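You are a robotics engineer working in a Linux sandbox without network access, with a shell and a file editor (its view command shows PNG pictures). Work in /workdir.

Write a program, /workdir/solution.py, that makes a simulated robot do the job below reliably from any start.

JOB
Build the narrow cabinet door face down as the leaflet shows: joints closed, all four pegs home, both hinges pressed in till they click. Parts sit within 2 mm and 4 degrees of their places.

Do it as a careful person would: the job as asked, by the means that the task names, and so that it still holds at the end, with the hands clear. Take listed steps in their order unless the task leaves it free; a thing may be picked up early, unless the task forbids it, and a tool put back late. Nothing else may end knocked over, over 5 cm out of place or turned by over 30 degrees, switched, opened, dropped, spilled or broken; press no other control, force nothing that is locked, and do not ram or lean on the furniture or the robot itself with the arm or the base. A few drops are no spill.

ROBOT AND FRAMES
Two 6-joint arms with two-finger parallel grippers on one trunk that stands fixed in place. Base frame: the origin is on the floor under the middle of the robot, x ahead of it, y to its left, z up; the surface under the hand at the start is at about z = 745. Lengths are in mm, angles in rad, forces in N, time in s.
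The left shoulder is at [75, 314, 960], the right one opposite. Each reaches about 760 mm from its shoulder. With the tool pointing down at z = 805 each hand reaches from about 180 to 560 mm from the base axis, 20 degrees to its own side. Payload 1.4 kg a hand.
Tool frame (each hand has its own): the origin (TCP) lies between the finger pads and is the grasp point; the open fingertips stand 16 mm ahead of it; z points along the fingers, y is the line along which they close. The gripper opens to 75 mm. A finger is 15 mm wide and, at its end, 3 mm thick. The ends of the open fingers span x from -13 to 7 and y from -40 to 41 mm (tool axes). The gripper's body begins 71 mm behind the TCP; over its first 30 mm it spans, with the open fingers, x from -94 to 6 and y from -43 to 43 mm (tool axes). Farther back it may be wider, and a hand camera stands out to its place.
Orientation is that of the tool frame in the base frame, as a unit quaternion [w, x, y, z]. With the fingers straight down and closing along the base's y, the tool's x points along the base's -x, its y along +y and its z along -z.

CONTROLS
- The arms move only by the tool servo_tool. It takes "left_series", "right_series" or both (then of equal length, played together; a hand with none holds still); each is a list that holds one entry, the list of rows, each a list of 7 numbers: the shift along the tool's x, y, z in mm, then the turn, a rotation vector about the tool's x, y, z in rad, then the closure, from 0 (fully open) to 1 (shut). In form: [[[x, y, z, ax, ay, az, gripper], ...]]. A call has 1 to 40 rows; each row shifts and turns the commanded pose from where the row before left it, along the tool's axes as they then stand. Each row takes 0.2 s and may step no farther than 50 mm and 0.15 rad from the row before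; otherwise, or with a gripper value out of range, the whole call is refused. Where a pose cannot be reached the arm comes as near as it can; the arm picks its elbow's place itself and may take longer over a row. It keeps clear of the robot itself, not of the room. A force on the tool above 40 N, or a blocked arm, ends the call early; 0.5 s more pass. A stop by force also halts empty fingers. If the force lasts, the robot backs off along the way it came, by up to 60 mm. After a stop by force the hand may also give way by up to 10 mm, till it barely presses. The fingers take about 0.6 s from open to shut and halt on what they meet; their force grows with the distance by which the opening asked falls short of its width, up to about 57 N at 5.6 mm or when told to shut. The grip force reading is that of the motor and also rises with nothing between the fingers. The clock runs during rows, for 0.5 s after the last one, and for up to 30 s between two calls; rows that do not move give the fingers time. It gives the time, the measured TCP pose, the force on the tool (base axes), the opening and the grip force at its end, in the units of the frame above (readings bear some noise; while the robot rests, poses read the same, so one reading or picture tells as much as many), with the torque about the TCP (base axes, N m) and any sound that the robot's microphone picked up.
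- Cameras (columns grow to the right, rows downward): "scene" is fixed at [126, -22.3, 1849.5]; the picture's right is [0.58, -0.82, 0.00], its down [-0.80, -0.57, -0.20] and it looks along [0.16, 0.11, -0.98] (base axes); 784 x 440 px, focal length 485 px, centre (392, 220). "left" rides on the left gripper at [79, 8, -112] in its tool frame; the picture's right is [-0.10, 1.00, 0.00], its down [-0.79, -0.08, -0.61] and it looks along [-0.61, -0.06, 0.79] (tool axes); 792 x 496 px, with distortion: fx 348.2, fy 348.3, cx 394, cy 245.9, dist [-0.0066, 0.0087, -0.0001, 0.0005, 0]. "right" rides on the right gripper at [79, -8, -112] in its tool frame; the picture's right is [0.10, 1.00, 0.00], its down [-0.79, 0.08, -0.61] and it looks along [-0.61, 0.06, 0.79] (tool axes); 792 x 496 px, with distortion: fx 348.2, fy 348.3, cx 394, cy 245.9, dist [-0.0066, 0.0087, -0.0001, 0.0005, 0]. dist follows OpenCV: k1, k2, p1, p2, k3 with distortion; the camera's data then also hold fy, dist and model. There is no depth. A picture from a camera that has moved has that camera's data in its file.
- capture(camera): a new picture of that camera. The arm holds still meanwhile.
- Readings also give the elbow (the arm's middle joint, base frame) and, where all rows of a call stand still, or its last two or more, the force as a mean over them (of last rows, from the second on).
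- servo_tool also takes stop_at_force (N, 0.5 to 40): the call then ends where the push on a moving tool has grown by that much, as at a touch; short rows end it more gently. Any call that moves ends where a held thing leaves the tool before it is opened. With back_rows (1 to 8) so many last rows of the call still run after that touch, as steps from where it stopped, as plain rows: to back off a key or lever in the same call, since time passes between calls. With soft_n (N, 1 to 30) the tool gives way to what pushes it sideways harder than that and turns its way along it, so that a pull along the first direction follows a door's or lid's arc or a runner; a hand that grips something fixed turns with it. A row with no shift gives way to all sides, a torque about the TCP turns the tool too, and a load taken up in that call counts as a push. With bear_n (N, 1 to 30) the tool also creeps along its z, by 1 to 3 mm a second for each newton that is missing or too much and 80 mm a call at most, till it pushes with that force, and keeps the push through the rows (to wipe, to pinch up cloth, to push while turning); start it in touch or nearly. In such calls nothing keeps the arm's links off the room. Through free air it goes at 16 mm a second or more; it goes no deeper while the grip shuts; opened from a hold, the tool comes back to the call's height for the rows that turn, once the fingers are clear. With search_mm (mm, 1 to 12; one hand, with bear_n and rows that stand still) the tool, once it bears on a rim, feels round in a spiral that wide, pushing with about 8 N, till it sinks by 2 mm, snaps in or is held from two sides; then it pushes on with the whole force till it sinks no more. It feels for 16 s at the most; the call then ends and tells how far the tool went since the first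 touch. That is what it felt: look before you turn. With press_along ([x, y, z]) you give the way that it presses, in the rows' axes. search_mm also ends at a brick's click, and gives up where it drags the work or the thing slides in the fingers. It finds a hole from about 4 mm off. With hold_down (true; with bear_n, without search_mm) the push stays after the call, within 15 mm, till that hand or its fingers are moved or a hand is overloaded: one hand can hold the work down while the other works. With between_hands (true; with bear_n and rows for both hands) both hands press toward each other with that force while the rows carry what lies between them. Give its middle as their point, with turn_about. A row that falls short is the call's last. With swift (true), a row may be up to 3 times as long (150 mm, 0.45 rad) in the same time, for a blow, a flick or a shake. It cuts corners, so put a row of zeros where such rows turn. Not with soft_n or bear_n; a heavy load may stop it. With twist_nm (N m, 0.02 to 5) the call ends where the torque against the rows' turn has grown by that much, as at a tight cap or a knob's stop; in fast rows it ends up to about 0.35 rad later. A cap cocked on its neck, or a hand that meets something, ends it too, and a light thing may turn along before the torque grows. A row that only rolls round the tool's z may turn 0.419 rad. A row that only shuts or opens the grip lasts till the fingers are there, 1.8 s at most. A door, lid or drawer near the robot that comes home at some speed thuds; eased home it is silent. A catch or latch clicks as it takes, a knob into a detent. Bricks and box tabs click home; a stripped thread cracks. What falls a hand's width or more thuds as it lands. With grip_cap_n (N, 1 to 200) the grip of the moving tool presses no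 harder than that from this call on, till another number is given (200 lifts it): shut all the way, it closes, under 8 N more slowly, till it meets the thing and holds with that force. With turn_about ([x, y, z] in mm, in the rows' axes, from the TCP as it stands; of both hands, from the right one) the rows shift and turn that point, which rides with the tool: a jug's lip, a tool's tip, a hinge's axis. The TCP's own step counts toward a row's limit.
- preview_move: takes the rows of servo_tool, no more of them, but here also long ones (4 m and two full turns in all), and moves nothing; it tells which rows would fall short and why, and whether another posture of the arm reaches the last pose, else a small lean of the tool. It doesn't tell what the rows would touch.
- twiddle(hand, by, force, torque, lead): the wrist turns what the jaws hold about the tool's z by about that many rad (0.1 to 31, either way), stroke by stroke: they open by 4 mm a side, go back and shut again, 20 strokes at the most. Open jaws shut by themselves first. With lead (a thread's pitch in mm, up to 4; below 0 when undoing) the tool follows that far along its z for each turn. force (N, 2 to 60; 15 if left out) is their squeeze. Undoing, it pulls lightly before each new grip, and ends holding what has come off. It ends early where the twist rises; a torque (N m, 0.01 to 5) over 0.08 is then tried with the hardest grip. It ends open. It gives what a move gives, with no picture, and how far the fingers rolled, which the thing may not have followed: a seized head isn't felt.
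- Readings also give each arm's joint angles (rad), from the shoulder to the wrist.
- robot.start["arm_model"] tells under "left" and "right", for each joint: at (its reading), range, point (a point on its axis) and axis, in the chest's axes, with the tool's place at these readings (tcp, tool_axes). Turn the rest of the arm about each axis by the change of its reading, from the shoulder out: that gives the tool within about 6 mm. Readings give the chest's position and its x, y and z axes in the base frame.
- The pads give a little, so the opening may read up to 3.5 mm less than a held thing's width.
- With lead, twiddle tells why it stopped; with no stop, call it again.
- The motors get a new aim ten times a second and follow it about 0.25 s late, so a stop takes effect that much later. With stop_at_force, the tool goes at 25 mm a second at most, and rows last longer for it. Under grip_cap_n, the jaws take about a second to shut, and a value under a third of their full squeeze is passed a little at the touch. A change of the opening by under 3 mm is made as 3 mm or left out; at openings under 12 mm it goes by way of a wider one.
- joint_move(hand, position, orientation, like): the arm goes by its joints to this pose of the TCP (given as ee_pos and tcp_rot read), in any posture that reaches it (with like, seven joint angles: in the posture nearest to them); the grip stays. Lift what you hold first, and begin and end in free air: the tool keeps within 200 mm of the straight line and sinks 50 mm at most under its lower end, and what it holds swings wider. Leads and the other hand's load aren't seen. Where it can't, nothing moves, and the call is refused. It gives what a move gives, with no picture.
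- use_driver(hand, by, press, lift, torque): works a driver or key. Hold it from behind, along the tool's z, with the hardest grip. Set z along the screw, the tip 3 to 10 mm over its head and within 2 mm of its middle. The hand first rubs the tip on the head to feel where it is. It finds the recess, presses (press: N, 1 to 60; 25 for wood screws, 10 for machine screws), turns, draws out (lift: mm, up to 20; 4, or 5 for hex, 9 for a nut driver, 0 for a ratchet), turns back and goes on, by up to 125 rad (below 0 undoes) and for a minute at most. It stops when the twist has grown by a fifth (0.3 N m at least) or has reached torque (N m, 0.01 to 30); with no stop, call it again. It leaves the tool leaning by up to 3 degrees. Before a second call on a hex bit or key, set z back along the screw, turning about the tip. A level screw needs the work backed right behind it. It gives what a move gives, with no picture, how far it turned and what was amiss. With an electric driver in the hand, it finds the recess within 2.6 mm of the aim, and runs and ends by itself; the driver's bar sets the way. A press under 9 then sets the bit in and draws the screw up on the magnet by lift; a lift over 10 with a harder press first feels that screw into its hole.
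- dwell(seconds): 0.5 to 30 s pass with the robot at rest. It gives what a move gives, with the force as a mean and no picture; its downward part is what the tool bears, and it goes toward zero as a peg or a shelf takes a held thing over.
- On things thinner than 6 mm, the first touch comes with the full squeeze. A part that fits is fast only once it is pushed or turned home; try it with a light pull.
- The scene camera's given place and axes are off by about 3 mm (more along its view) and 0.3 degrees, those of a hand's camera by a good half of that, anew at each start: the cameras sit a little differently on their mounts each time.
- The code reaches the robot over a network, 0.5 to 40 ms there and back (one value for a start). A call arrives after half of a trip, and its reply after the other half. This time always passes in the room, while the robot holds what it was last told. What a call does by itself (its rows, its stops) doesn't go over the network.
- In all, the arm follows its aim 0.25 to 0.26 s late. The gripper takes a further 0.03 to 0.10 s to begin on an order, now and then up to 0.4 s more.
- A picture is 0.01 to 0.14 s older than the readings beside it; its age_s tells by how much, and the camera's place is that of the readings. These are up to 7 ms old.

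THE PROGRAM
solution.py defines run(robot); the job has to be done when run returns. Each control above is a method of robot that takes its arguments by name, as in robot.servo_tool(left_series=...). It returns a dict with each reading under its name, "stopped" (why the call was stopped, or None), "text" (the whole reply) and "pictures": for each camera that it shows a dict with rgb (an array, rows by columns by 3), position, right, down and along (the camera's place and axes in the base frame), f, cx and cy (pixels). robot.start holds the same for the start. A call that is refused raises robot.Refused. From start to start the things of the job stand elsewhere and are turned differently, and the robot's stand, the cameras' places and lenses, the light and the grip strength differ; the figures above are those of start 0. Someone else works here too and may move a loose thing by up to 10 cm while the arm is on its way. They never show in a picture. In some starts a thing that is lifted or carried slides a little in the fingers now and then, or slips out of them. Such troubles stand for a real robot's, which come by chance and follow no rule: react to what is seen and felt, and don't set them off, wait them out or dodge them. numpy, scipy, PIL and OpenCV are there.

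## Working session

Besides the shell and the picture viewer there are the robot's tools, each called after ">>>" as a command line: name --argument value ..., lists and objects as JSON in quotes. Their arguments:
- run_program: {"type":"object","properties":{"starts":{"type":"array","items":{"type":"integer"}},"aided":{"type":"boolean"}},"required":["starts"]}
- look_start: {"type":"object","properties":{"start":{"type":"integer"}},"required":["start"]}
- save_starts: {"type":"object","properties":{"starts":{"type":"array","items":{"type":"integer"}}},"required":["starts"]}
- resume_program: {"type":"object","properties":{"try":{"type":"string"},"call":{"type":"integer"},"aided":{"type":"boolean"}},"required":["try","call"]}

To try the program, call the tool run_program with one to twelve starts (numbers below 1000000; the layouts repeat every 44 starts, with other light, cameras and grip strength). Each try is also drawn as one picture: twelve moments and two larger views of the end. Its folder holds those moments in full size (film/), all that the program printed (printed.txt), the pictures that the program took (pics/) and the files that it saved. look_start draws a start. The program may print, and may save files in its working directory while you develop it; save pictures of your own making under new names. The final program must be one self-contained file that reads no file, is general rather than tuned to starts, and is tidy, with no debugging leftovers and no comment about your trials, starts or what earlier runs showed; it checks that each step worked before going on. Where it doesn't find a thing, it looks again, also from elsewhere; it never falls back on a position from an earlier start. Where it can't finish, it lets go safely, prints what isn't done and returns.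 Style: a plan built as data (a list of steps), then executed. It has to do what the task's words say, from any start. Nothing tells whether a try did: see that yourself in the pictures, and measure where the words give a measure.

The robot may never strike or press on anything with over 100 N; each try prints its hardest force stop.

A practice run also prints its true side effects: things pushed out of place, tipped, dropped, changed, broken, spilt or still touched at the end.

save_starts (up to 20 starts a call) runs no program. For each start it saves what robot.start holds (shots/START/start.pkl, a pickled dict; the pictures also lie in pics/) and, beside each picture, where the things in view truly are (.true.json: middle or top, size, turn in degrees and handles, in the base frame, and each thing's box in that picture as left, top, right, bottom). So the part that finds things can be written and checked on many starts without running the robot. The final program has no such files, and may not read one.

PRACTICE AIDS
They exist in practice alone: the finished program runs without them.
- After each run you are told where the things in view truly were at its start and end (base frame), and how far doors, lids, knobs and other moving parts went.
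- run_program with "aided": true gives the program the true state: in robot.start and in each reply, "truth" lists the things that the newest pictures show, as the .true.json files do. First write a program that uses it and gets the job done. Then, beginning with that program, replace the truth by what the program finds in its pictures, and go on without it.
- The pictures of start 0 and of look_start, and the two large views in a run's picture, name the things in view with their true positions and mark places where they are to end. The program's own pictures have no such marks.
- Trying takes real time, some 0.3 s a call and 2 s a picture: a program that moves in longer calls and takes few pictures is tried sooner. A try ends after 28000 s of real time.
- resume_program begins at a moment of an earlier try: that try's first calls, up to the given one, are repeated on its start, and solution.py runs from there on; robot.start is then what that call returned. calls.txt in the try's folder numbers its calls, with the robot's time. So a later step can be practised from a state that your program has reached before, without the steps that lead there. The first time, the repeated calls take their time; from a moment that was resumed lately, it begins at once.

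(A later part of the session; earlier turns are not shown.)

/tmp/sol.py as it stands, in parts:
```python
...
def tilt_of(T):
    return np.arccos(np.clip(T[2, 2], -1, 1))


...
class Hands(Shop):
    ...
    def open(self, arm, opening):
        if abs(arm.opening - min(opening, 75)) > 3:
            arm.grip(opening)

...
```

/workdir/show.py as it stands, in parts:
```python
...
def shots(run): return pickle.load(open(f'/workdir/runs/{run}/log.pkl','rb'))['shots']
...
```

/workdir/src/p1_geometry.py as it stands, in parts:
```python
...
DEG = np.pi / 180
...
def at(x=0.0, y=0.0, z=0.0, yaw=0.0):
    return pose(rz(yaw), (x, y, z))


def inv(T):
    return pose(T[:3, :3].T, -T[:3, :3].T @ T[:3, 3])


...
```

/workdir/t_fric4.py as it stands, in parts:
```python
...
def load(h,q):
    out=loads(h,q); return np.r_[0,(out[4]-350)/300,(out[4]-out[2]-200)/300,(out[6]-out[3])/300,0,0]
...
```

View /workdir/runs/045_start320/film.png

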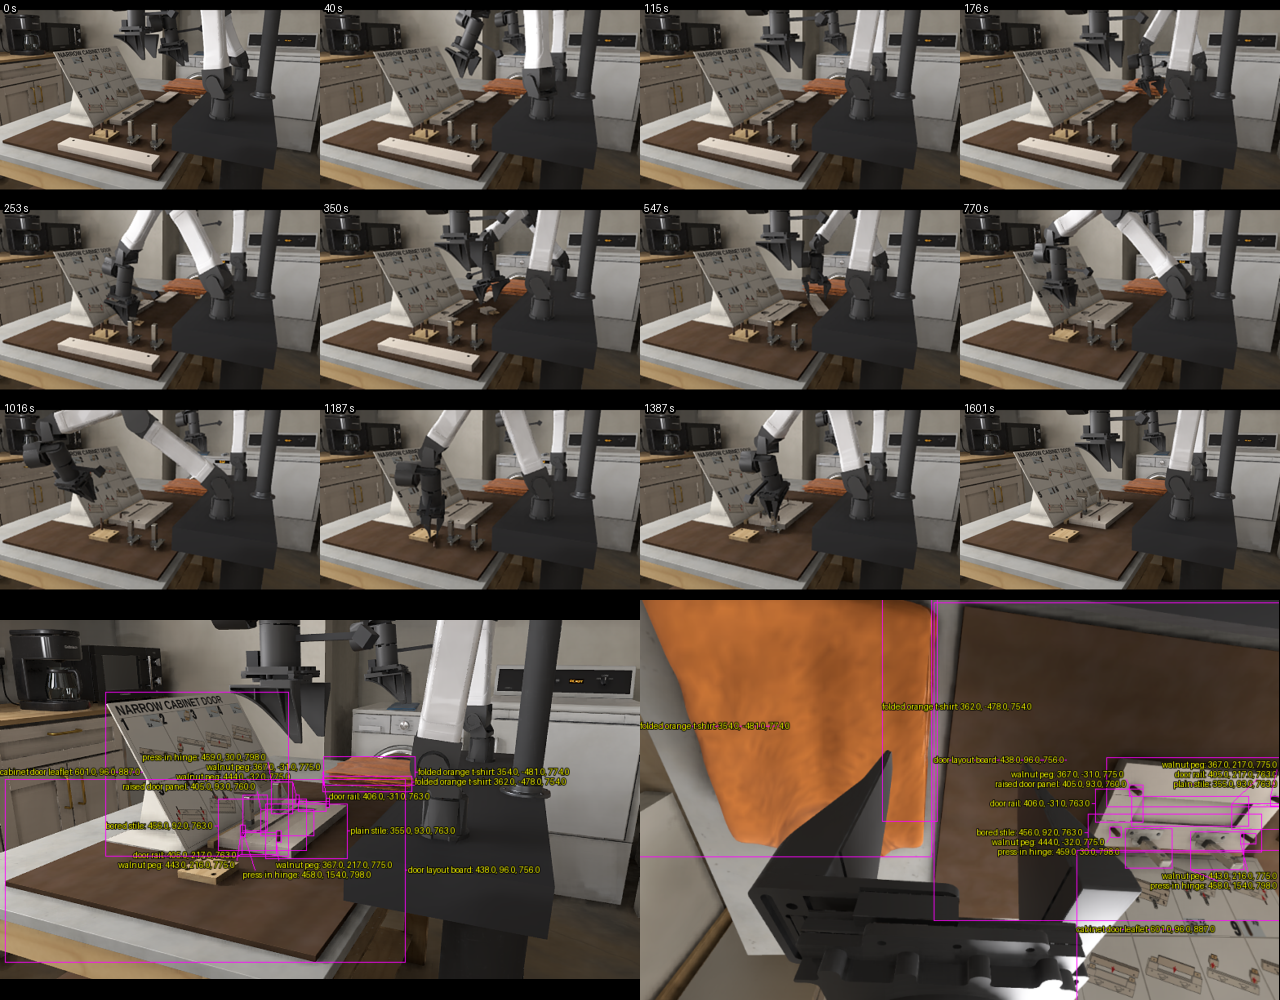

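```bash
cd /workdir; python3 - <<'EOF'
import pickle,numpy as np
np.set_printoptions(precision=3,suppress=True,linewidth=200)
L=pickle.load(open('runs/045_start320/log.pkl','rb'))
for n,name,r in L['log']:
    if n in (160,161,162,163,164,165,166,167,168,246,247,248,249,250,251,252,253,254):
        print(n,name,r['time'],np.array(r['right_ee_pos']),np.array(r['right_joint angles']),r['right_ft_force'],r['right_moment'],r['right_opening'],(r['stopped'] or '')[:50], r['right_elbow'])
for t in L['trace']:
    if t['n'] in (161,162,163,164,165,166,247,248,249,250,251,252): print(t['n'],t['aim'],t['q'],t['way'])
print([r['text'] for n,name,r in L['log'] if n==165][0])
EOF
grep -l "arm was blocked" runs/04[345]*/notes.txt | while read f; do echo $f $(grep -c "SETBACK.*blocked" $f); done
```

```text
161 servo_tool 315.4 [310.5  79.  789.1] [ 1.031  0.714  0.     1.637  0.606  1.433 -1.557] [-0.3, 1.2, 1.2] [-0.04, -0.01, 0.05] 74.2  [159.2, -134.1, 1160.2]
162 servo_tool 316.5 [309.2  77.3 788. ] [ 1.033  0.716  0.     1.637  0.613  1.431 -1.566] [-0.6, -1.3, -0.1] [0.02, -0.04, 0.0] 74.2  [159.1, -134.2, 1159.2]
163 servo_tool 318.0 [308.9  77.  787.7] [ 1.033  0.716  0.     1.637  0.614  1.431 -1.567] [0.1, -1.3, 2.6] [0.01, -0.04, -0.07] 51.2  [159.1, -134.2, 1159.2]
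165 servo_tool 320.8 [310.   75.9 811.8] [ 1.03   0.674  0.     1.604  0.696  1.433 -1.569] [0.1, -0.3, -1.1] [0.03, -0.01, 0.04] 51.2 stopped in row 7 (right hand): the arm was blocked [154.8, -142.0, 1166.2]
166 servo_tool 322.0 [310.2  75.5 811.7] [ 1.03   0.674  0.     1.602  0.698  1.433 -1.569] [-0.1, -0.5, -1.2] [0.03, 0.01, -0.01] 51.2  [154.8, -142.0, 1166.2]
167 servo_tool 323.1 [308.9  73.7 813. ] [ 1.03   0.67   0.     1.6    0.712  1.435 -1.567] [1.0, 0.8, -1.7] [0.04, -0.03, -0.01] 51.2  [155.0, -141.8, 1167.1]
168 servo_tool 324.5 [309.3  74.8 811.8] [ 1.03   0.661  0.     1.625  0.675  1.435 -1.567] [1.4, 0.9, -0.7] [0.0, 0.0, 0.0] 51.2  [154.0, -143.9, 1168.1]
246 servo_tool 439.9 [369.1 131.  796.7] [ 0.942  0.876  0.     1.342  0.457  1.41  -0.576] [-2.4, -0.9, -0.3] [0.04, 0.01, 0.01] 57.8  [191.0, -120.0, 1128.9]
247 servo_tool 441.1 [372.6 131.5 796.7] [ 0.935  0.885  0.     1.325  0.466  1.401 -0.578] [-1.7, -1.5, -0.3] [0.04, 0.02, -0.02] 57.8  [192.9, -119.0, 1127.1]
248 servo_tool 442.7 [373.8 132.1 799.3] [ 0.935  0.883  0.     1.318  0.469  1.403 -0.583] [0.8, 1.1, -1.4] [-0.05, 0.02, -0.01] 57.8  [193.2, -119.9, 1127.9]
249 servo_tool 444.2 [373.8 132.2 799.5] [ 0.934  0.883  0.     1.319  0.469  1.401 -0.583] [0.8, 1.6, -1.2] [0.0, 0.03, -0.05] 66.0  [193.2, -119.9, 1127.9]
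250 servo_tool 446.3 [373.6 133.  818.3] [ 0.935  0.853  0.     1.293  0.522  1.4   -0.581] [0.2, 0.0, 0.7] [-0.03, 0.02, -0.02] 66.0 stopped in row 5 (right hand): the arm was blocked [189.9, -124.0, 1133.8]
251 servo_tool 447.4 [373.6 133.  818.2] [ 0.935  0.853  0.     1.293  0.522  1.4   -0.581] [0.4, -0.9, 0.4] [0.02, 0.0, 0.02] 66.0  [189.9, -124.0, 1133.8]
252 servo_tool 450.7 [372.9 131.9 883.5] [ 0.935  0.771  0.     1.175  0.714  1.4   -0.583] [-0.3, 0.5, -0.5] [0.02, -0.03, -0.01] 66.0 stopped in row 11 (right hand): the arm was blocke [180.9, -136.1, 1149.0]
253 servo_tool 451.8 [373.  131.9 883.4] [ 0.935  0.771  0.     1.175  0.714  1.4   -0.583] [0.8, 0.9, 0.1] [0.04, 0.02, 0.02] 66.0  [180.9, -136.1, 1149.0]
254 servo_tool 452.9 [373.  131.9 883.5] [ 0.935  0.771  0.     1.175  0.714  1.4   -0.583] [-1.0, -0.9, -0.1] [-0.02, -0.01, 0.01] 66.0  [180.9, -136.1, 1149.0]
161 [ 1.041  0.737  1.653  0.589 -0.154 -1.545] [ 1.031  0.714  1.637  0.606 -0.138 -1.557] [ 1.  1.  1. -1. -1.  1.]
162 [ 1.043  0.739  1.636  0.624 -0.154 -1.579] [ 1.033  0.716  1.637  0.613 -0.14  -1.566] [ 1.  1.  0.  1.  0. -1.]
166 [ 1.03   0.673  1.603  0.696 -0.138 -1.569] [ 1.03   0.674  1.602  0.698 -0.138 -1.569] [0. 0. 0. 0. 0. 0.]
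247 [ 0.926  0.903  1.313  0.473 -0.185 -0.597] [ 0.935  0.885  1.325  0.466 -0.17  -0.578] [-1.  1. -1.  1. -1. -1.]
248 [ 0.926  0.839  1.342  0.442 -0.185 -0.592] [ 0.935  0.883  1.318  0.469 -0.168 -0.583] [ 0. -1.  1. -1.  0.  0.]
251 [ 0.935  0.853  1.293  0.522 -0.171 -0.581] [ 0.935  0.853  1.293  0.522 -0.171 -0.581] [0. 0. 0. 0. 0. 0.]
time: 320.8
left_ee_pos: [253.6, 335.3, 1001.3]
left_tcp_rot: [0.001, -0.003, 1.0, -0.001]
left_ft_force: [-0.2, -0.7, 0.2]
left_mean force: [0.2, -0.25, 0.13]
left_moment: [0.02, 0.01, -0.01]
left_opening: 74.9
left_finger_force: 0.0
left_joint angles: [-0.148, -0.119, 0.0, 1.852, 1.408, 1.569, -0.143]
left_elbow: [49.0, 298.0, 1221.9]
right_ee_pos: [310.0, 75.9, 811.8]
right_tcp_rot: [-0.099, 0.959, -0.261, -0.045]
right_ft_force: [0.1, -0.3, -1.1]
right_mean force: [0.21, -0.19, -1.69]
right_moment: [0.03, -0.01, 0.04]
right_opening: 51.2
right_finger_force: 51.5
right_joint angles: [1.03, 0.674, 0.0, 1.604, 0.696, 1.433, -1.569]
right_elbow: [154.8, -142.0, 1166.2]
right joints allow a turn about the tool's z of: [3.665, -0.349]
chest position: [0.0, -0.0, 960.0]
chest axes: [[1.0, 0.0, 0.0], [0.0, 1.0, 0.0], [0.0, 0.0, 1.0]]
stops so far: 1
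stopped in row 7 (right hand): the arm was blocked; the commanded pose is now the measured one
runs/045_start316/notes.txt 0
runs/045_start318/notes.txt 0
runs/045_start320/notes.txt 3
runs/045_start322/notes.txt 0
runs/045_start323/notes.txt 0
```

```bash
cd /workdir; awk -F'[][]' '$2>=318 && $2<=906' runs/045_start323/notes.txt | grep -v -e shove -e ckpt | cut -c1-200 | head -120
```

```text
left_ee_pos: [453.0, 26.2, 813.2]
[318] door pla [-100.3   -0.9    0. ] -180.0; stile [6.  0.3 0. ]
[318] TRUTH boredsti [556, 96, 763] y0 t0; plainsti [456, 95, 763] y180 t0; doorrai [506, 219, 763] y0 t0; doorrai [506, -29, 763] y180 t0; doorpan [506, 96, 760] y-1 t0;
[318] PASSED plain stile
[318] STEP far left peg 0 inf
[318] fetch peg left 2.20 True [-55.36 279.8   -0.06] 0.00 grip [-2.31 -4.01 39.73] [ 0.17  0.3  -0.94]
[326] took peg left True 6.70 [-0.41  0.27 -0.62 -0.01  0.19  0.35]
[328] hold left [ 9.72  0.01 39.57] [ 10.11 -18.22  59.73]
[339] over [ 0.12 -0.31  0.39 -0.01 -0.01  0.02] [ 9.76 -0.05 39.67] [0.55 0.29 0.59]
[341] stooped [-0.03  1.42 13.73 -0.    0.    0.03] [ 1.03  0.54 -1.46]
[346] touch [-0.41  0.09  8.68 -0.    0.    0.  ] [ 9.83 -0.06 39.71]
[357] pressed 7 [ 0.15 -0.12 -0.37 -0.   -0.   -0.  ] [ 9.83 -0.05 39.71]
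[362] gauged -0.02 [0.98 0.41 0.37 0.43 0.4  0.28 0.27 0.26 0.28]
[362] TRUTH walnupeg [544, 220, 775] y-74 t0; walnupeg [501, 331, 772] y0 t0; walnupeg [551, 376, 772] y0 t0; walnupeg [551, 331, 772] y0 t0;
[362] PASSED far left peg
[362] STEP far right peg 0 inf
[362] fetch peg left 5.50 True [ -4.78 279.73  -0.07] 0.00 grip [-5.4  -5.4  38.36] [ 0.45  0.45 -0.77]
[370] took peg left True 6.40 [-0.3   0.06  0.43 -0.22  0.16  0.46]
[372] hold left [18.25  0.19 36.31] [ 15.62 -38.19  43.18]
[387] over [ 0.03  0.2  -0.32  0.01  0.01 -0.02] [17.15  0.12 35.99] [2.47 0.28 3.14]
[390] stooped [-0.62 -0.4  14.35  0.01  0.01 -0.02] [ 0.77 -1.16 -3.85]
[395] touch [ 0.76 -0.03 15.02 -0.   -0.    0.  ] [17.18  0.12 35.78]
[404] over [-0.1  -0.13 -0.09  0.01 -0.   -0.01] [17.13  0.1  35.85] [2.31 0.24 2.68]
[407] stooped [-1.81 -0.88 14.84  0.01  0.01 -0.02] [ 0.88 -1.12 -4.14]
[415] touch [-0.76  0.22 15.35 -0.01 -0.   -0.  ] [17.14  0.1  35.72]
[430] over [ 0.13 -0.1  -0.33 -0.   -0.02 -0.01] [16.93  0.09 35.9 ] [2.15 0.22 2.31]
[433] stooped [-0.5   0.33 14.6   0.   -0.01 -0.01] [ 0.79 -0.7  -3.32]
[441] touch [ 0.73  0.26 15.27 -0.01 -0.01  0.  ] [16.9   0.08 35.82]
[453] over [-0.49 -0.36 -1.07 -0.02 -0.03 -0.02] [16.61  0.07 35.98] [2.02 0.2  2.07]
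[456] stooped [ 0.31 -1.79 14.87 -0.02 -0.03 -0.02] [ 1.03 -0.74 -4.27]
[464] touch [ 0.7  -1.33 15.45 -0.01 -0.02 -0.  ] [16.4   0.06 35.98]
[467] over [-0.29  0.19 -0.39 -0.   -0.03 -0.  ] [16.42  0.07 35.84] [1.94 0.2  1.98]
[470] stooped [ 0.61  2.67 15.56  0.   -0.02  0.  ] [ 0.84 -0.97 -3.37]
[487] touch [ 1.01  1.39 15.8  -0.01 -0.02 -0.  ] [16.25  0.06 35.79]
[508] over [ 2.38 -0.38  2.11 -0.   -0.01 -0.01] [16.14  0.04 35.58] [1.74 0.19 1.83]
[511] stooped [ 0.87 -2.59 15.92 -0.   -0.   -0.01] [-0.55 -0.21 -6.17]
[521] touch [-0.71 -0.22 16.08 -0.   -0.    0.  ] [16.13  0.04 35.56]
[541] over [ 0.21  0.11  1.23 -0.02 -0.02  0.01] [16.13  0.03 35.46] [1.68 0.18 1.72]
[544] stooped [-3.03  2.43 16.26 -0.01 -0.01  0.01] [ 1.5  -0.18 -4.46]
[551] touch [-1.9   2.18 16.17  0.   -0.    0.  ] [16.18  0.04 35.38]
[573] over [-0.71  1.24 -0.57  0.   -0.   -0.  ] [16.3   0.03 35.21] [1.65 0.18 1.64]
[576] stooped [-1.25  1.72 15.4   0.    0.01 -0.  ] [ 1.6  -0.55 -3.76]
[588] touch [ 0.74 -0.03 11.22  0.   -0.   -0.  ] [16.31  0.02 35.2 ]
[603] pressed 7 [ 4.57 -2.32 12.   -0.    0.    0.02] [16.32  0.02 35.14]
[615] pressed 13 [ 4.79 -2.3  11.81 -0.   -0.    0.01] [16.36  0.01 35.12]
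[620] gauged 9.93 [0.32 0.25 0.32 0.23 0.3  0.36 0.29 0.15 0.35]
[620] TRUTH walnupeg [543, 225, 775] y-80 t0; walnupeg [501, 331, 772] y0 t0; walnupeg [538, -25, 787] y-68 t17; walnupeg [551, 331, 772] y0 t0;
[622] gauged 15.91 [0.54 0.48 0.51 0.47 0.61 0.43 0.41 0.52 0.92]
[622] TRUTH walnupeg [543, 225, 775] y-80 t0; walnupeg [501, 331, 772] y0 t0; walnupeg [538, -25, 787] y-68 t17; walnupeg [551, 331, 772] y0 t0;
[622] STEP far right peg 1 inf
[622] push left 70 [ 0.57  0.   -0.82] [-14.89   0.    20.8 ]
[645] door pla [-100.    -0.6    0. ] -179.8; stile [5.4 5.  0.1]
[645] TRUTH boredsti [556, 100, 763] y0 t0; plainsti [456, 100, 763] y180 t0; doorrai [506, 224, 763] y0 t0; doorrai [506, -23, 763] y180 t0; doorpan [505, 100, 760] y0 t0;
[647] gauged 4.01 [0.25 0.33 0.39 0.21 0.32 0.28 0.25 0.3  0.28]
[647] TRUTH walnupeg [544, 224, 775] y-78 t0; walnupeg [501, 331, 772] y0 t0; walnupeg [547, -26, 787] y-66 t16; walnupeg [551, 331, 772] y0 t0;
[649] gauged 16.00 [0.52 0.49 0.51 0.53 0.63 0.48 0.49 0.63 0.84]
[649] TRUTH walnupeg [544, 224, 775] y-78 t0; walnupeg [501, 331, 772] y0 t0; walnupeg [547, -26, 787] y-66 t16; walnupeg [551, 331, 772] y0 t0;
[649] fetch peg right 5.07 True [ -12. -124.   19.] 0.02 grip [-5.95 -1.59 39.18] [ 0.48  0.13 -0.87]
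[660] took peg right True 6.70 [-0.18 -0.18 -0.74 -0.29 -0.55 -0.03]
[667] pressed 7 [-0.16  0.11 12.9   0.01 -0.05  0.  ] [16.62 -0.38 39.84]
[676] pressed 13 [ 0.29  1.08 12.76  0.    0.01  0.  ] [16.35 -0.66 40.5 ]
[681] gauged 8.12 [0.25 0.28 0.33 0.25 0.43 0.38 0.35 0.26 0.37]
[681] TRUTH walnupeg [547, -22, 787] y-66 t14;
[685] gauged 13.75 [0.3  0.26 0.3  0.25 0.25 0.19 0.31 0.65 0.15]
[685] TRUTH walnupeg [547, -22, 787] y-66 t14;
[689] gauged 15.68 [0.45 0.46 0.45 0.46 0.52 0.63 0.53 0.65 0.84]
[689] TRUTH walnupeg [544, 224, 775] y-78 t0; walnupeg [501, 331, 772] y0 t0; walnupeg [547, -22, 787] y-66 t14; walnupeg [551, 331, 772] y0 t0;
[689] STEP far right peg 2 inf
[689] push left 70 [ 0.57  0.   -0.82] [-14.89   0.    20.8 ]
[705] stopped time: 1109.1
left_ee_pos: [415.8, 95.5, 775.2]
[710] door pla [-100.1   -0.1    0. ] -180.0; stile [6.  4.9 0.1]
[710] TRUTH boredsti [556, 100, 763] y0 t0; plainsti [456, 100, 763] y180 t0; doorrai [506, 224, 763] y0 t0; doorrai [506, -23, 763] y180 t0; doorpan [505, 100, 760] y0 t0;
[712] gauged 9.95 [0.23 0.2  0.23 0.32 0.34 0.43 0.41 0.32 0.38]
[712] TRUTH walnupeg [544, 224, 775] y-78 t0; walnupeg [501, 331, 772] y0 t0; walnupeg [547, -22, 787] y-65 t13; walnupeg [551, 331, 772] y0 t0;
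[714] gauged 11.97 [0.18 0.15 0.25 0.24 0.16 0.16 0.38 0.29 0.27]
[714] TRUTH walnupeg [544, 224, 775] y-78 t0; walnupeg [501, 331, 772] y0 t0; walnupeg [547, -22, 787] y-65 t13; walnupeg [551, 331, 772] y0 t0;
[716] gauged 14.15 [0.44 0.45 0.42 0.43 0.47 0.44 0.47 0.55 0.52]
[716] TRUTH walnupeg [544, 224, 775] y-78 t0; walnupeg [501, 331, 772] y0 t0; walnupeg [547, -22, 787] y-65 t13; walnupeg [551, 331, 772] y0 t0;
[716] SETBACK the peg is not in its hole 
[718] find peg True
[727] hunt [  -6.02 -119.58] 0.53 [[   0.     -0.      1.  ]
[727] TRUTH walnupeg [547, -22, 787] y-65 t13;
[729] STEP far right peg 3 inf
[729] fetch peg right 5.11 True [  -8.2  -122.17   13.16] 1.40 grip [-5.33 -3.08 39.18] [ 0.43  0.25 -0.87]
[738] took peg right True 6.40 [ 0.12  0.03 -0.05 -0.06  0.23  0.25]
[740] hold right [15.75  0.17 36.11] [  7.41 -30.11  28.85]
[745] over [ 0.2   0.01  0.6   0.01  0.   -0.03] [15.88  0.19 36.02] [1.18 0.25 2.58]
[748] stooped [-1.47  0.89 15.    0.01  0.01 -0.02] [-0.03  0.44 -2.66]
[756] touch [ 1.26 -0.   14.42  0.   -0.01  0.01] [15.87  0.14 36.  ]
[762] over [ 0.32  0.13  0.67  0.   -0.01  0.03] [15.92  0.15 35.88] [1.11 0.22 2.34]
[765] stooped [-2.23 -0.72 13.78 -0.    0.    0.03] [ 0.53 -0.15 -2.02]
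[771] touch [-0.33 -2.14 15.09 -0.   -0.   -0.  ] [15.9   0.14 35.95]
[786] over [-0.3   0.62 -0.22  0.01 -0.01  0.02] [15.93  0.14 35.93] [1.04 0.2  1.99]
[789] stooped [-1.1   0.9  14.43  0.   -0.    0.01] [ 1.4   1.27 -2.52]
[799] touch [ 1.69 -0.72 14.9  -0.   -0.01 -0.  ] [15.95  0.14 35.87]
[806] over [ 0.54  0.42  0.41  0.01 -0.01  0.02] [16.    0.15 35.85] [1.   0.19 1.88]
[809] stooped [ 1.39  0.41 14.25 -0.    0.    0.02] [ 2.04  0.7  -2.64]
[814] touch [ 1.68  0.58  9.07  0.   -0.01  0.  ] [16.    0.15 35.85]
[823] pressed 7 [ 2.1   0.91  8.09 -0.   -0.01  0.01] [16.    0.15 35.86]
[834] pressed 13 [ 1.99  0.94  7.68 -0.    0.    0.01] [15.99  0.14 35.85]
[839] gauged -0.26 [0.99 0.33 0.36 0.43 0.31 0.26 0.24 0.22 0.3 ]
[839] TRUTH walnupeg [531, -31, 775] y-82 t0;
[839] PASSED far right peg
[839] STEP near right peg 0 inf
[839] fetch peg left 2.72 True [-60.33 235.33  -0.12] 0.01 grip [-2.31  4.01 39.73] [ 0.17 -0.3  -0.94]
[849] took peg left True 6.70 [-0.17 -0.75  0.23 -0.08  0.04 -0.01]
[851] hold left [ 8.49 -0.03 37.83] [-10.65 -18.15 -58.56]
[875] over [-0.04  0.33 -0.33 -0.   -0.02 -0.02] [ 7.17 -0.16 40.68] [2.01 0.34 4.21]
[878] stooped [-1.77 -0.32 13.23 -0.   -0.02 -0.03] [ 1.75 -0.95 -1.3 ]
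[887] touch [0.4  1.29 8.05 0.   0.   0.  ] [ 7.15 -0.16 40.72]
[899] pressed 7 [-1.31  0.95 -1.53  0.    0.    0.  ] [ 7.15 -0.16 40.72]
[904] gauged -0.08 [0.98 0.35 0.32 0.33 0.34 0.28 0.23 0.23 0.25]
[904] TRUTH walnupeg [543, 217, 775] y-81 t0; walnupeg [454, -25, 775] y12 t0; walnupeg [531, -31, 775] y-82 t0;
[904] find hinge True
[906] confirm hinge 0 0.22
[906] PASSED near right peg
[906] STEP near left peg 0 inf
[906] push left 70 [ 0.57  0.   -0.82] [-14.89   0.    20.8 ]
left_ee_pos: [465.8, 218.9, 829.3]
```

View /workdir/start0/pics/000_scene.png

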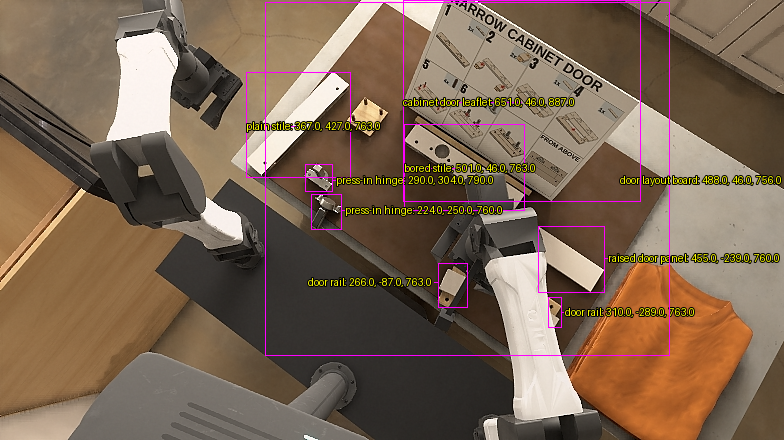

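```bash
cd /workdir; ls start0/pics shots | head -30; python3 -c "
import json;d=json.load(open('shots/0/pics/000_scene.true.json')) if __import__('os').path.exists('shots/0/pics/000_scene.true.json') else None
print(json.dumps(d)[:1500])"; ls v | head -50
```

```text
shots:
0
1
10
11
12
13
14
15
16
17
18
19
2
20
21
22
23
24
25
26
27
28
29
3
30
31
32
33
34
{"time_s": 0.0, "things": [{"name": "bored stile", "centre": [501.0, 46.0, 763.0], "size": [300.0, 52.0, 19.0], "yaw": -90.0, "tilt": 0, "foot_top_z": [754.0, 773.0], "box": [404, 124, 524, 210]}, {"name": "plain stile", "centre": [367.0, 427.0, 763.0], "size": [300.0, 52.0, 19.0], "yaw": -6.0, "tilt": 0, "foot_top_z": [754.0, 773.0], "box": [246, 72, 350, 177]}, {"name": "door rail", "centre": [266.0, -87.0, 763.0], "size": [52.0, 104.0, 19.0], "yaw": -81.0, "tilt": 0, "foot_top_z": [754.0, 773.0], "box": [438, 263, 467, 307]}, {"name": "door rail", "centre": [310.0, -289.0, 763.0], "size": [52.0, 104.0, 19.0], "yaw": 90.0, "tilt": 0, "foot_top_z": [754.0, 773.0], "box": [548, 297, 561, 327]}, {"name": "raised door panel", "centre": [455.0, -239.0, 760.0], "size": [206.0, 59.0, 12.0], "yaw": -90.0, "tilt": 0, "foot_top_z": [754.0, 766.0], "box": [538, 226, 604, 292]}, {"name": "walnut peg", "centre": [451.0, 326.0, 772.0], "size": [8.0, 8.0, 36.0], "yaw": -90.0, "tilt": 0, "foot_top_z": [754.0, 790.0]}, {"name": "walnut peg", "centre": [451.0, 281.0, 772.0], "size": [8.0, 8.0, 36.0], "yaw": -90.0, "tilt": 0, "foot_top_z": [754.0, 790.0]}, {"name": "walnut peg", "centre": [501.0, 326.0, 772.0], "size": [8.0, 8.0, 36.0], "yaw": -90.0, "tilt": 0, "foot_top_z": [754.0, 790.0]}, {"name": "walnut peg", "centre": [501.0, 281.0, 772.0], "size": [8.0, 8.0, 36.0], "yaw": -90.0, "tilt": 0, "foot_top_z": [754.0, 790.0]}, {"name":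 "press-in hinge", "centre": [290.0, 304.0, 790.0], "size"
D.pkl
G.pkl
a.png
b.png
m0.png
m1.png
```

```bash
cd /workdir; python3 - <<'EOF'
from show import *
np.set_printoptions(precision=2,suppress=True,linewidth=200)
S=shots('045_start323')
for s in S:
    if 364<=s['n']<=470 or 736<=s['n']<=825:
        pg=[(T,sc) for n,T,sc,h in s['things'] if h]
        B=[T for n,T,sc,h in s['things'] if n=='bored stile'][0]
        tr=[(t['centre'],t['tilt'],t['yaw']) for t in s['truth'] if 'peg' in t['name'] and t['centre'][2]>777]
        tb=[(t['centre'],t['yaw']) for t in s['truth'] if 'bored' in t['name']]
        if pg:
            T,sc=pg[0]
            print(s['n'],'%.2f'%(sc or 0),(inv(B)@T@at(z=18))[:3,3],'tilt %.1f'%(tilt_of(T)/DEG),'true',[(np.array(c)-tb[0][0]+[0,0,9.5],t) for c,t,y in tr] if tb else None, (inv(s['tool'])@T)[:3,3],(inv(s['tool'])@T)[:3,2])
EOF
python3 show.py 045_start323 370 372 376 387 395 430 -c 3 -s 2 -k 290,200,500,400
```

```text
372 0.86 [ -4.84 279.8   39.47] tilt 6.1 true [(array([ -5. , 279. ,  41.5]), 0)] [18.25  0.19 36.31] [-0.56 -0.   -0.83]
374 0.79 [ -13.96 -126.58   54.25] tilt 0.5 true [(array([ -15. , -126. ,   56.5]), 6)] [17.98  0.12 36.42] [-0.56  0.   -0.83]
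382 0.88 [ -11.36 -123.84   39.73] tilt 0.9 true [(array([ -13. , -123. ,   41.5]), 6)] [17.35  0.12 35.84] [-0.57  0.   -0.82]
385 0.88 [ -10.4  -125.29   40.23] tilt 0.4 true [(array([ -12. , -125. ,   41.5]), 6)] [17.19  0.12 35.93] [-0.56  0.   -0.83]
387 0.88 [ -11.01 -124.49   39.68] tilt 0.5 true [(array([ -13. , -124. ,   41.5]), 6)] [17.15  0.12 35.99] [-0.56  0.   -0.83]
395 0.88 [ -11.31 -123.95   36.02] tilt 0.4 true [(array([ -13. , -123. ,   37.5]), 6)] [17.18  0.12 35.78] [-0.56  0.   -0.83]
400 0.88 [ -12.07 -124.39   39.98] tilt 0.3 true [(array([ -14. , -124. ,   41.5]), 6)] [17.18  0.11 35.83] [-0.56  0.   -0.83]
404 0.89 [ -12.28 -124.2    39.91] tilt 0.4 true [(array([ -13. , -123. ,   41.5]), 6)] [17.13  0.1  35.85] [-0.56  0.01 -0.83]
415 0.88 [ -12.84 -123.62   36.35] tilt 0.6 true [(array([ -14. , -123. ,   37.5]), 6)] [17.14  0.1  35.72] [-0.55  0.01 -0.83]
422 0.88 [ -11.81 -125.32   39.66] tilt 0.6 true [(array([ -13. , -125. ,   40.5]), 6)] [17.06  0.09 35.88] [-0.55  0.01 -0.83]
427 0.89 [ -11.   -124.16   39.78] tilt 1.0 true [(array([ -12. , -123. ,   40.5]), 6)] [16.98  0.09 35.87] [-0.55  0.01 -0.84]
430 0.89 [ -11.35 -124.62   39.67] tilt 1.0 true [(array([ -13. , -124. ,   40.5]), 6)] [16.93  0.09 35.9 ] [-0.55  0.01 -0.84]
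441 0.88 [ -11.47 -123.63   36.27] tilt 0.7 true [(array([ -13. , -123. ,   37.5]), 7)] [16.9   0.08 35.82] [-0.54  0.01 -0.84]
447 0.89 [ -10.48 -124.74   38.9 ] tilt 1.6 true [(array([ -12. , -124. ,   39.5]), 7)] [16.76  0.07 35.9 ] [-0.53  0.01 -0.85]
449 0.88 [ -10.64 -124.62   38.8 ] tilt 1.8 true [(array([ -12. , -124. ,   39.5]), 7)] [16.7   0.07 35.92] [-0.53  0.01 -0.85]
453 0.87 [ -11.18 -125.27   38.92] tilt 2.0 true [(array([ -13. , -125. ,   39.5]), 7)] [16.61  0.07 35.98] [-0.52  0.01 -0.85]
464 0.89 [ -11.64 -125.14   36.44] tilt 1.3 true [(array([ -13. , -124. ,   37.5]), 9)] [16.4   0.06 35.98] [-0.5   0.01 -0.86]
467 0.89 [ -11.67 -123.06   39.6 ] tilt 1.5 true [(array([ -13. , -122. ,   40.5]), 9)] [16.42  0.07 35.84] [-0.5   0.01 -0.87]
740 0.84 [   1.88 -115.38   63.08] tilt 4.9 true [(array([  -2. , -116. ,   64.5]), 13)] [15.75  0.17 36.11] [-0.58 -0.   -0.81]
742 0.84 [ -11.27 -126.12   52.63] tilt 1.3 true [(array([ -16. , -127. ,   54.5]), 8)] [15.82  0.18 36.12] [-0.59 -0.   -0.8 ]
745 0.82 [ -10.81 -123.58   40.6 ] tilt 0.6 true [(array([ -15. , -124. ,   42.5]), 7)] [15.88  0.19 36.02] [-0.6 -0.  -0.8]
756 0.82 [ -10.83 -124.08   35.42] tilt 0.4 true [(array([ -16. , -125. ,   37.5]), 6)] [15.87  0.14 36.  ] [-0.6 -0.  -0.8]
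762 0.83 [ -12.05 -123.72   40.67] tilt 0.4 true [(array([ -17. , -124. ,   42.5]), 6)] [15.92  0.15 35.88] [-0.6 -0.  -0.8]
771 0.86 [ -12.39 -126.12   36.09] tilt 0.2 true [(array([ -17. , -127. ,   37.5]), 7)] [15.9   0.14 35.95] [-0.6  -0.01 -0.8 ]
778 0.81 [ -10.68 -124.44   39.79] tilt 0.9 true [(array([ -15. , -126. ,   41.5]), 6)] [15.9   0.12 35.94] [-0.6  -0.01 -0.8 ]
781 0.84 [ -11.53 -122.82   39.5 ] tilt 0.8 true [(array([ -17. , -123. ,   41.5]), 7)] [15.9   0.13 35.97] [-0.6  -0.01 -0.8 ]
786 0.85 [ -11.51 -122.89   39.78] tilt 0.5 true [(array([ -17. , -123. ,   41.5]), 6)] [15.93  0.14 35.93] [-0.6  -0.01 -0.8 ]
799 0.82 [ -10.44 -124.71   35.9 ] tilt 0.4 true [(array([ -15. , -126. ,   37.5]), 7)] [15.95  0.14 35.87] [-0.6  -0.01 -0.8 ]
806 0.84 [  -9.51 -122.75   40.41] tilt 0.5 true [(array([ -14. , -123. ,   42.5]), 7)] [16.    0.15 35.85] [-0.6  -0.01 -0.8 ]
814 0.75 [ -10.43 -123.46   30.07] tilt 0.4 true [(array([ -14. , -123. ,   31.5]), 7)] [16.    0.15 35.85] [-0.6  -0.01 -0.8 ]
823 0.75 [  -9.99 -123.06   29.09] tilt 0.3 true [(array([ -15. , -123. ,   29.5]), 7)] [16.    0.15 35.86] [-0.6  -0.01 -0.8 ]
```

View /workdir/v/a.png

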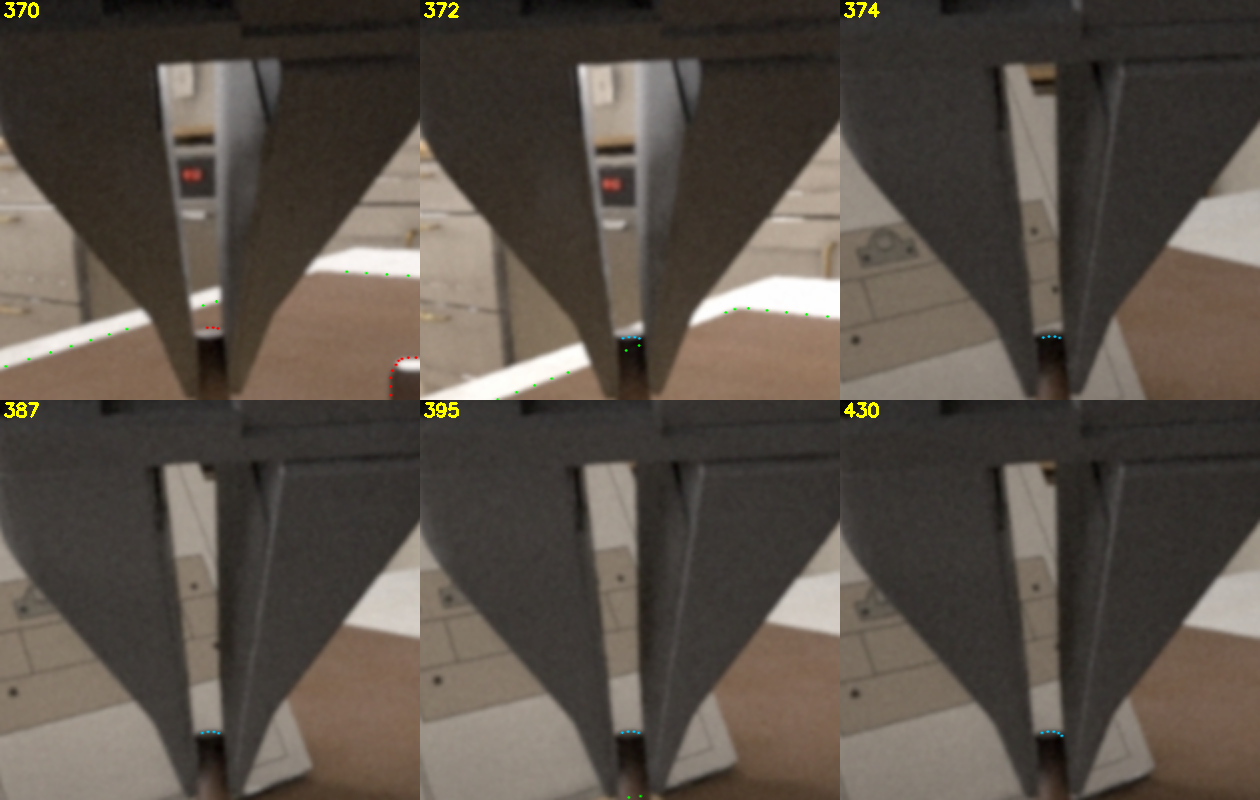

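```bash
cd /workdir; cat > t_pegslid.py <<'EOF'
from show import *
import glob,os
np.set_printoptions(precision=2,suppress=True,linewidth=200)
tot=0
for run in sorted(glob.glob('runs/04[0-5]_*')):
    run=run[5:]
    if not os.path.exists(f'runs/{run}/log.pkl'): continue
    S=shots(run); carries=[];cur=None
    for s in S:
        pg=[(T,sc) for n,T,sc,h in s['things'] if h and n=='peg']
        if not pg: cur=None; continue
        if cur is None: cur=[];carries.append(cur)
        T,sc=pg[0]; B=[T for n,T,sc,h in s['things'] if n=='bored stile'][0]
        tb=[t['centre'] for t in s['truth'] or [] if 'bored' in t['name']]
        mid=(T@at(z=18))[:3,3]; tr=None
        c=[t for t in s['truth'] or [] if 'peg' in t['name']]
        if c:
            t=min(c,key=lambda t:np.linalg.norm(t['centre']-mid))
            if np.linalg.norm(t['centre']-mid)<25: tr=t['tilt']
        cur.append((s['n'],sc or 0,inv(s['tool'])@T,tilt_of(T)/DEG,tr))
    for c in carries:
        tot+=1
        ang=[np.degrees(np.arctan2(x[2][0,2],-x[2][2,2])) for x in c]
        err=[abs(x[3]-x[4]) for x in c if x[4] is not None and x[3]<30]
        if len(c)>12 or (err and np.median(err)>3) or np.ptp(ang)>3:
            print(run,c[0][0],len(c),'pitch %.0f ptp %.1f'%(ang[0],np.ptp(ang)),'sc %.2f'%np.median([x[1] for x in c]),'est/true',[(round(x[3]),x[4]) for x in c[:4]],'med err',np.median(err).round(1) if err else None)
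print(tot)
EOF
timeout 550 python3 t_pegslid.py; sed -n '/^PEG/,+6p' src/p2_shapes.py; grep -n "HELD_PEG" src/*.py
```

```text
040_start114 548 5 pitch -20 ptp 3.4 sc 0.76 est/true [(0, None), (3, None), (0, None), (0, None)] med err None
040_start93 457 11 pitch 0 ptp 3.0 sc 0.82 est/true [(0, None), (0, None), (2, None), (1, None)] med err None
042_start123 478 26 pitch -39 ptp 3.1 sc 0.76 est/true [(0, 0), (0, 1), (0, 0), (0, 1)] med err 1.1
042_start123 675 24 pitch -10 ptp 0.2 sc 0.69 est/true [(0, 0), (0, 0), (0, 0), (0, 0)] med err 0.3
042_start18 771 5 pitch 52 ptp 0.0 sc 0.81 est/true [(90, 89), (1, 178), (0, 178), (0, 178)] med err 177.7
042_start37 679 7 pitch -59 ptp 0.0 sc 0.80 est/true [(90, 89), (0, 178), (1, 178), (1, 179)] med err 178.0
044_start306 398 13 pitch -20 ptp 1.0 sc 0.81 est/true [(0, 1), (0, 1), (1, 1), (0, 1)] med err 0.8
044_start311 718 8 pitch 52 ptp 0.1 sc 0.75 est/true [(90, 90), (1, 179), (0, 179), (0, 179)] med err 178.5
045_start312 531 6 pitch -58 ptp 0.0 sc 0.87 est/true [(90, 90), (1, 179), (0, 179), (0, 179)] med err 178.7
045_start312 748 6 pitch -60 ptp 0.0 sc 0.90 est/true [(90, 90), (1, 179), (1, 179), (0, 180)] med err 178.3
045_start313 513 6 pitch -30 ptp 0.0 sc 0.79 est/true [(50, 118), (0, 168), (0, 168), (0, 168)] med err 167.9
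045_start313 605 22 pitch 52 ptp 2.5 sc 0.63 est/true [(90, 90), (1, 179), (0, 179), (1, 172)] med err 156.8
045_start314 442 33 pitch -9 ptp 1.2 sc 0.69 est/true [(0, 0), (0, 1), (0, 0), (1, 1)] med err 8.7
045_start314 841 33 pitch 44 ptp 16.1 sc 0.73 est/true [(91, 90), (1, 2), (2, 3), (2, 3)] med err 3.3
045_start314 1144 29 pitch 46 ptp 12.2 sc 0.77 est/true [(90, 90), (1, 178), (0, 179), (0, 179)] med err 176.2
045_start314 1394 23 pitch -60 ptp 0.1 sc 0.65 est/true [(89, 90), (1, 3), (2, 21), (2, 22)] med err 25.6
045_start314 1612 7 pitch 32 ptp 13.4 sc 0.60 est/true [(77, 90), (12, 166), (0, 177), (13, 178)] med err 175.4
045_start315 639 7 pitch -58 ptp 1.1 sc 0.74 est/true [(90, 90), (1, 179), (0, 179), (1, 179)] med err 178.4
045_start317 660 5 pitch -59 ptp 2.8 sc 0.75 est/true [(91, 90), (3, 177), (1, 177), (1, 176)] med err 175.7
045_start320 656 8 pitch -56 ptp 2.2 sc 0.90 est/true [(88, 90), (1, 176), (1, 177), (0, 175)] med err 174.7
045_start321 548 6 pitch -57 ptp 5.2 sc 0.77 est/true [(89, 90), (0, 178), (1, 178), (4, 177)] med err 176.4
045_start323 372 33 pitch -34 ptp 7.9 sc 0.88 est/true [(6, 0), (1, 6), (1, 6), (0, 6)] med err 6.9
045_start323 667 2 pitch -27 ptp 0.8 sc 0.75 est/true [(3, 11), (0, 14)] med err 10.9
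045_start323 740 14 pitch -36 ptp 1.3 sc 0.83 est/true [(5, 13), (1, 8), (1, 7), (0, 6)] med err 6.5
045_start323 851 7 pitch -24 ptp 3.8 sc 0.73 est/true [(4, 0), (4, 4), (0, 0), (1, 1)] med err 0.5
235
PEG = Shape([drum(0, 0, [(2.55, 0), (3.75, 2), (3.75, 34), (2.55, 36)], 12)], step=1.5, bright=False, contrast=0.4)
HELD_PEG = Shape(PEG.solids, [(0, 0, 36, 2.55)], step=1.5, bright=False, contrast=0.4)

BOARD_Z = 754.0
BOARD, FENCE, PEG_BLOCK = box((-280.5, 254.5), (-410, 410), (-9, 0)), box((31.6, 46), (-160, 160), (0, 14)), box((-62, 12), (223, 292), (0, 12))
BENCH = Shape([BOARD, FENCE, PEG_BLOCK], step=5, bright=False)
PEG_STORE = [(-50, 235), (-50, 280), (0, 235), (0, 280)]
src/p2_shapes.py:154:HELD_PEG = Shape(PEG.solids, [(0, 0, 36, 2.55)], step=1.5, bright=False, contrast=0.4)
src/p6_shop.py:298:        shape = HELD_PEG if load.shape is PEG else load.shape
```

```bash
cd /workdir; grep -e PASSED -e SETBACK -e END -e CRASH -e DROP -e fetch runs/045_start314/notes.txt | cut -c1-150 | sed -n 8,70p
```

```text
[164] SETBACK the right arm was stopped: stopped in row 5 (right hand): the held thing left the tool; the commanded pose is now the measured one 
[170] fetch panel right 7.89 True [ -51.45 -289.22    0.22] 0.00 grip [ -0.   -26.81  20.1 ] [ 0.    0.5  -0.87]
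[233] PASSED panel
[233] fetch plain stile left 7.57 False [-111.57  367.33    1.02] 3.88 grip [ 0.    3.   19.68] [-0.   -0.17 -0.98]
[253] fetch plain stile left 1.70 True [-176.16   61.1    -0.02] 0.04 grip [-0.  -1.7 18.7] [ 0.  0. -1.]
[310] PASSED plain stile
[310] fetch peg left 1.35 True [-55.8  236.52  -0.05] 0.04 grip [-3.09  0.   40.  ] [ 0.17  0.   -0.98]
[320] DROP peg 7 11
[321] SETBACK the left arm was stopped: injected: the held thing left the tool 
[339] fetch peg left 1.37 True [-55.83 281.3   -0.06] 0.05 grip [-3.09  0.   40.  ] [ 0.17  0.   -0.98]
[350] DROP peg 5 13
[351] SETBACK the left arm was stopped: injected: the held thing left the tool 
[369] fetch peg left 1.38 True [-38.05 238.14   5.68] 0.27 grip [-2.99 -0.8  40.  ] [ 0.17  0.04 -0.98]
[419] SETBACK the peg is not in its hole 
[429] fetch peg left 4.77 True [ -5.79 236.27  -0.08] 0.05 grip [-2.99 -0.8  40.  ] [ 0.17  0.04 -0.98]
[712] SETBACK the peg does not find its hole 
[714] DROP peg 4 11
[715] SETBACK the left arm was stopped: injected: the held thing left the tool 
[733] fetch peg left 4.97 True [ -5.67 281.23  -0.11] 0.05 grip [-2.68 -1.55 40.  ] [ 0.15  0.09 -0.98]
[744] DROP peg 5 13
[745] SETBACK the left arm was stopped: injected: the held thing left the tool 
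[764] fetch peg left 4.89 True [ -3.29 228.22   5.67] 0.39 grip [-2.99 -0.8  40.  ] [ 0.17  0.04 -0.98]
[780] SETBACK the left hand has met something 
[783] DROP peg 1 11
[784] SETBACK the left arm was stopped: injected: the held thing left the tool 
[802] fetch peg left 13.00 True [-16.28 155.53   3.44] 90.09 grip [-13.41   0.    40.77] [ 0.71 -0.   -0.71]
[815] DROP peg 5 40
[816] SETBACK the left arm was stopped: injected: the held thing left the tool 
[828] fetch peg left 12.37 True [-15.61 153.99   3.39] 90.42 grip [-13.41   0.    40.77] [ 0.71 -0.   -0.71]
[1103] SETBACK the peg does not find its hole 
[1121] fetch peg left 4.60 True [-96.13 181.98  -0.14] 0.05 grip [-0.8  -2.99 40.  ] [ 0.04  0.17 -0.98]
[1124] SETBACK the peg is not where it was 
[1134] fetch peg left 12.37 True [-82.68 155.97   3.54] 90.44 grip [-13.41   0.    40.77] [ 0.71 -0.   -0.71]
[1337] SETBACK the peg does not find its hole 
[1348] fetch peg left 3.61 True [-169.8   124.65   -0.15] 0.05 grip [-1.55 -2.68 40.  ] [ 0.09  0.15 -0.98]
[1351] SETBACK the peg is not where it was 
[1382] fetch peg left 8.04 True [-169.09   89.11    3.49] 90.56 grip [-15.05   0.    39.86] [ 0.87  0.   -0.5 ]
[1548] PASSED far left peg
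[1548] fetch peg left 17.56 False [ 18.32 120.27  23.71] 90.00 grip [-15.6   -0.    10.92] [ 0.94  0.   -0.34]
[1550] SETBACK the peg is not where it was 
[1566] fetch peg left 17.59 True [ -4.72 132.2   23.61] 90.00 grip [-13.41   0.    40.77] [ 0.71 -0.   -0.71]
[1577] DROP peg 31 40
[1578] SETBACK the left arm was stopped: injected: the held thing left the tool 
[1601] fetch peg left 17.26 True [ 6.71 -7.95 23.7 ] 90.16 grip [-13.41   0.    40.77] [ 0.71 -0.   -0.71]
[1661] PASSED far right peg
[1661] SETBACK the peg lies where no grip takes it to its place 
[1671] SETBACK the peg lies where no grip takes it to its place 
[1681] SETBACK the peg lies where no grip takes it to its place 
[1691] SETBACK the peg lies where no grip takes it to its place 
[1701] SETBACK the peg lies where no grip takes it to its place 
[1711] SETBACK the peg lies where no grip takes it to its place 
[1721] SETBACK the peg lies where no grip takes it to its place 
[1731] SETBACK the peg lies where no grip takes it to its place 
[1741] SETBACK the peg lies where no grip takes it to its place 
[1751] SETBACK the peg lies where no grip takes it to its place 
[1761] SETBACK the peg lies where no grip takes it to its place 
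[1771] SETBACK the peg lies where no grip takes it to its place 
[1783] END ['near right peg', 'near left peg', 'left hinge', 'right hinge', 'panel centred'] time 2944.20 cpu 376.01
```

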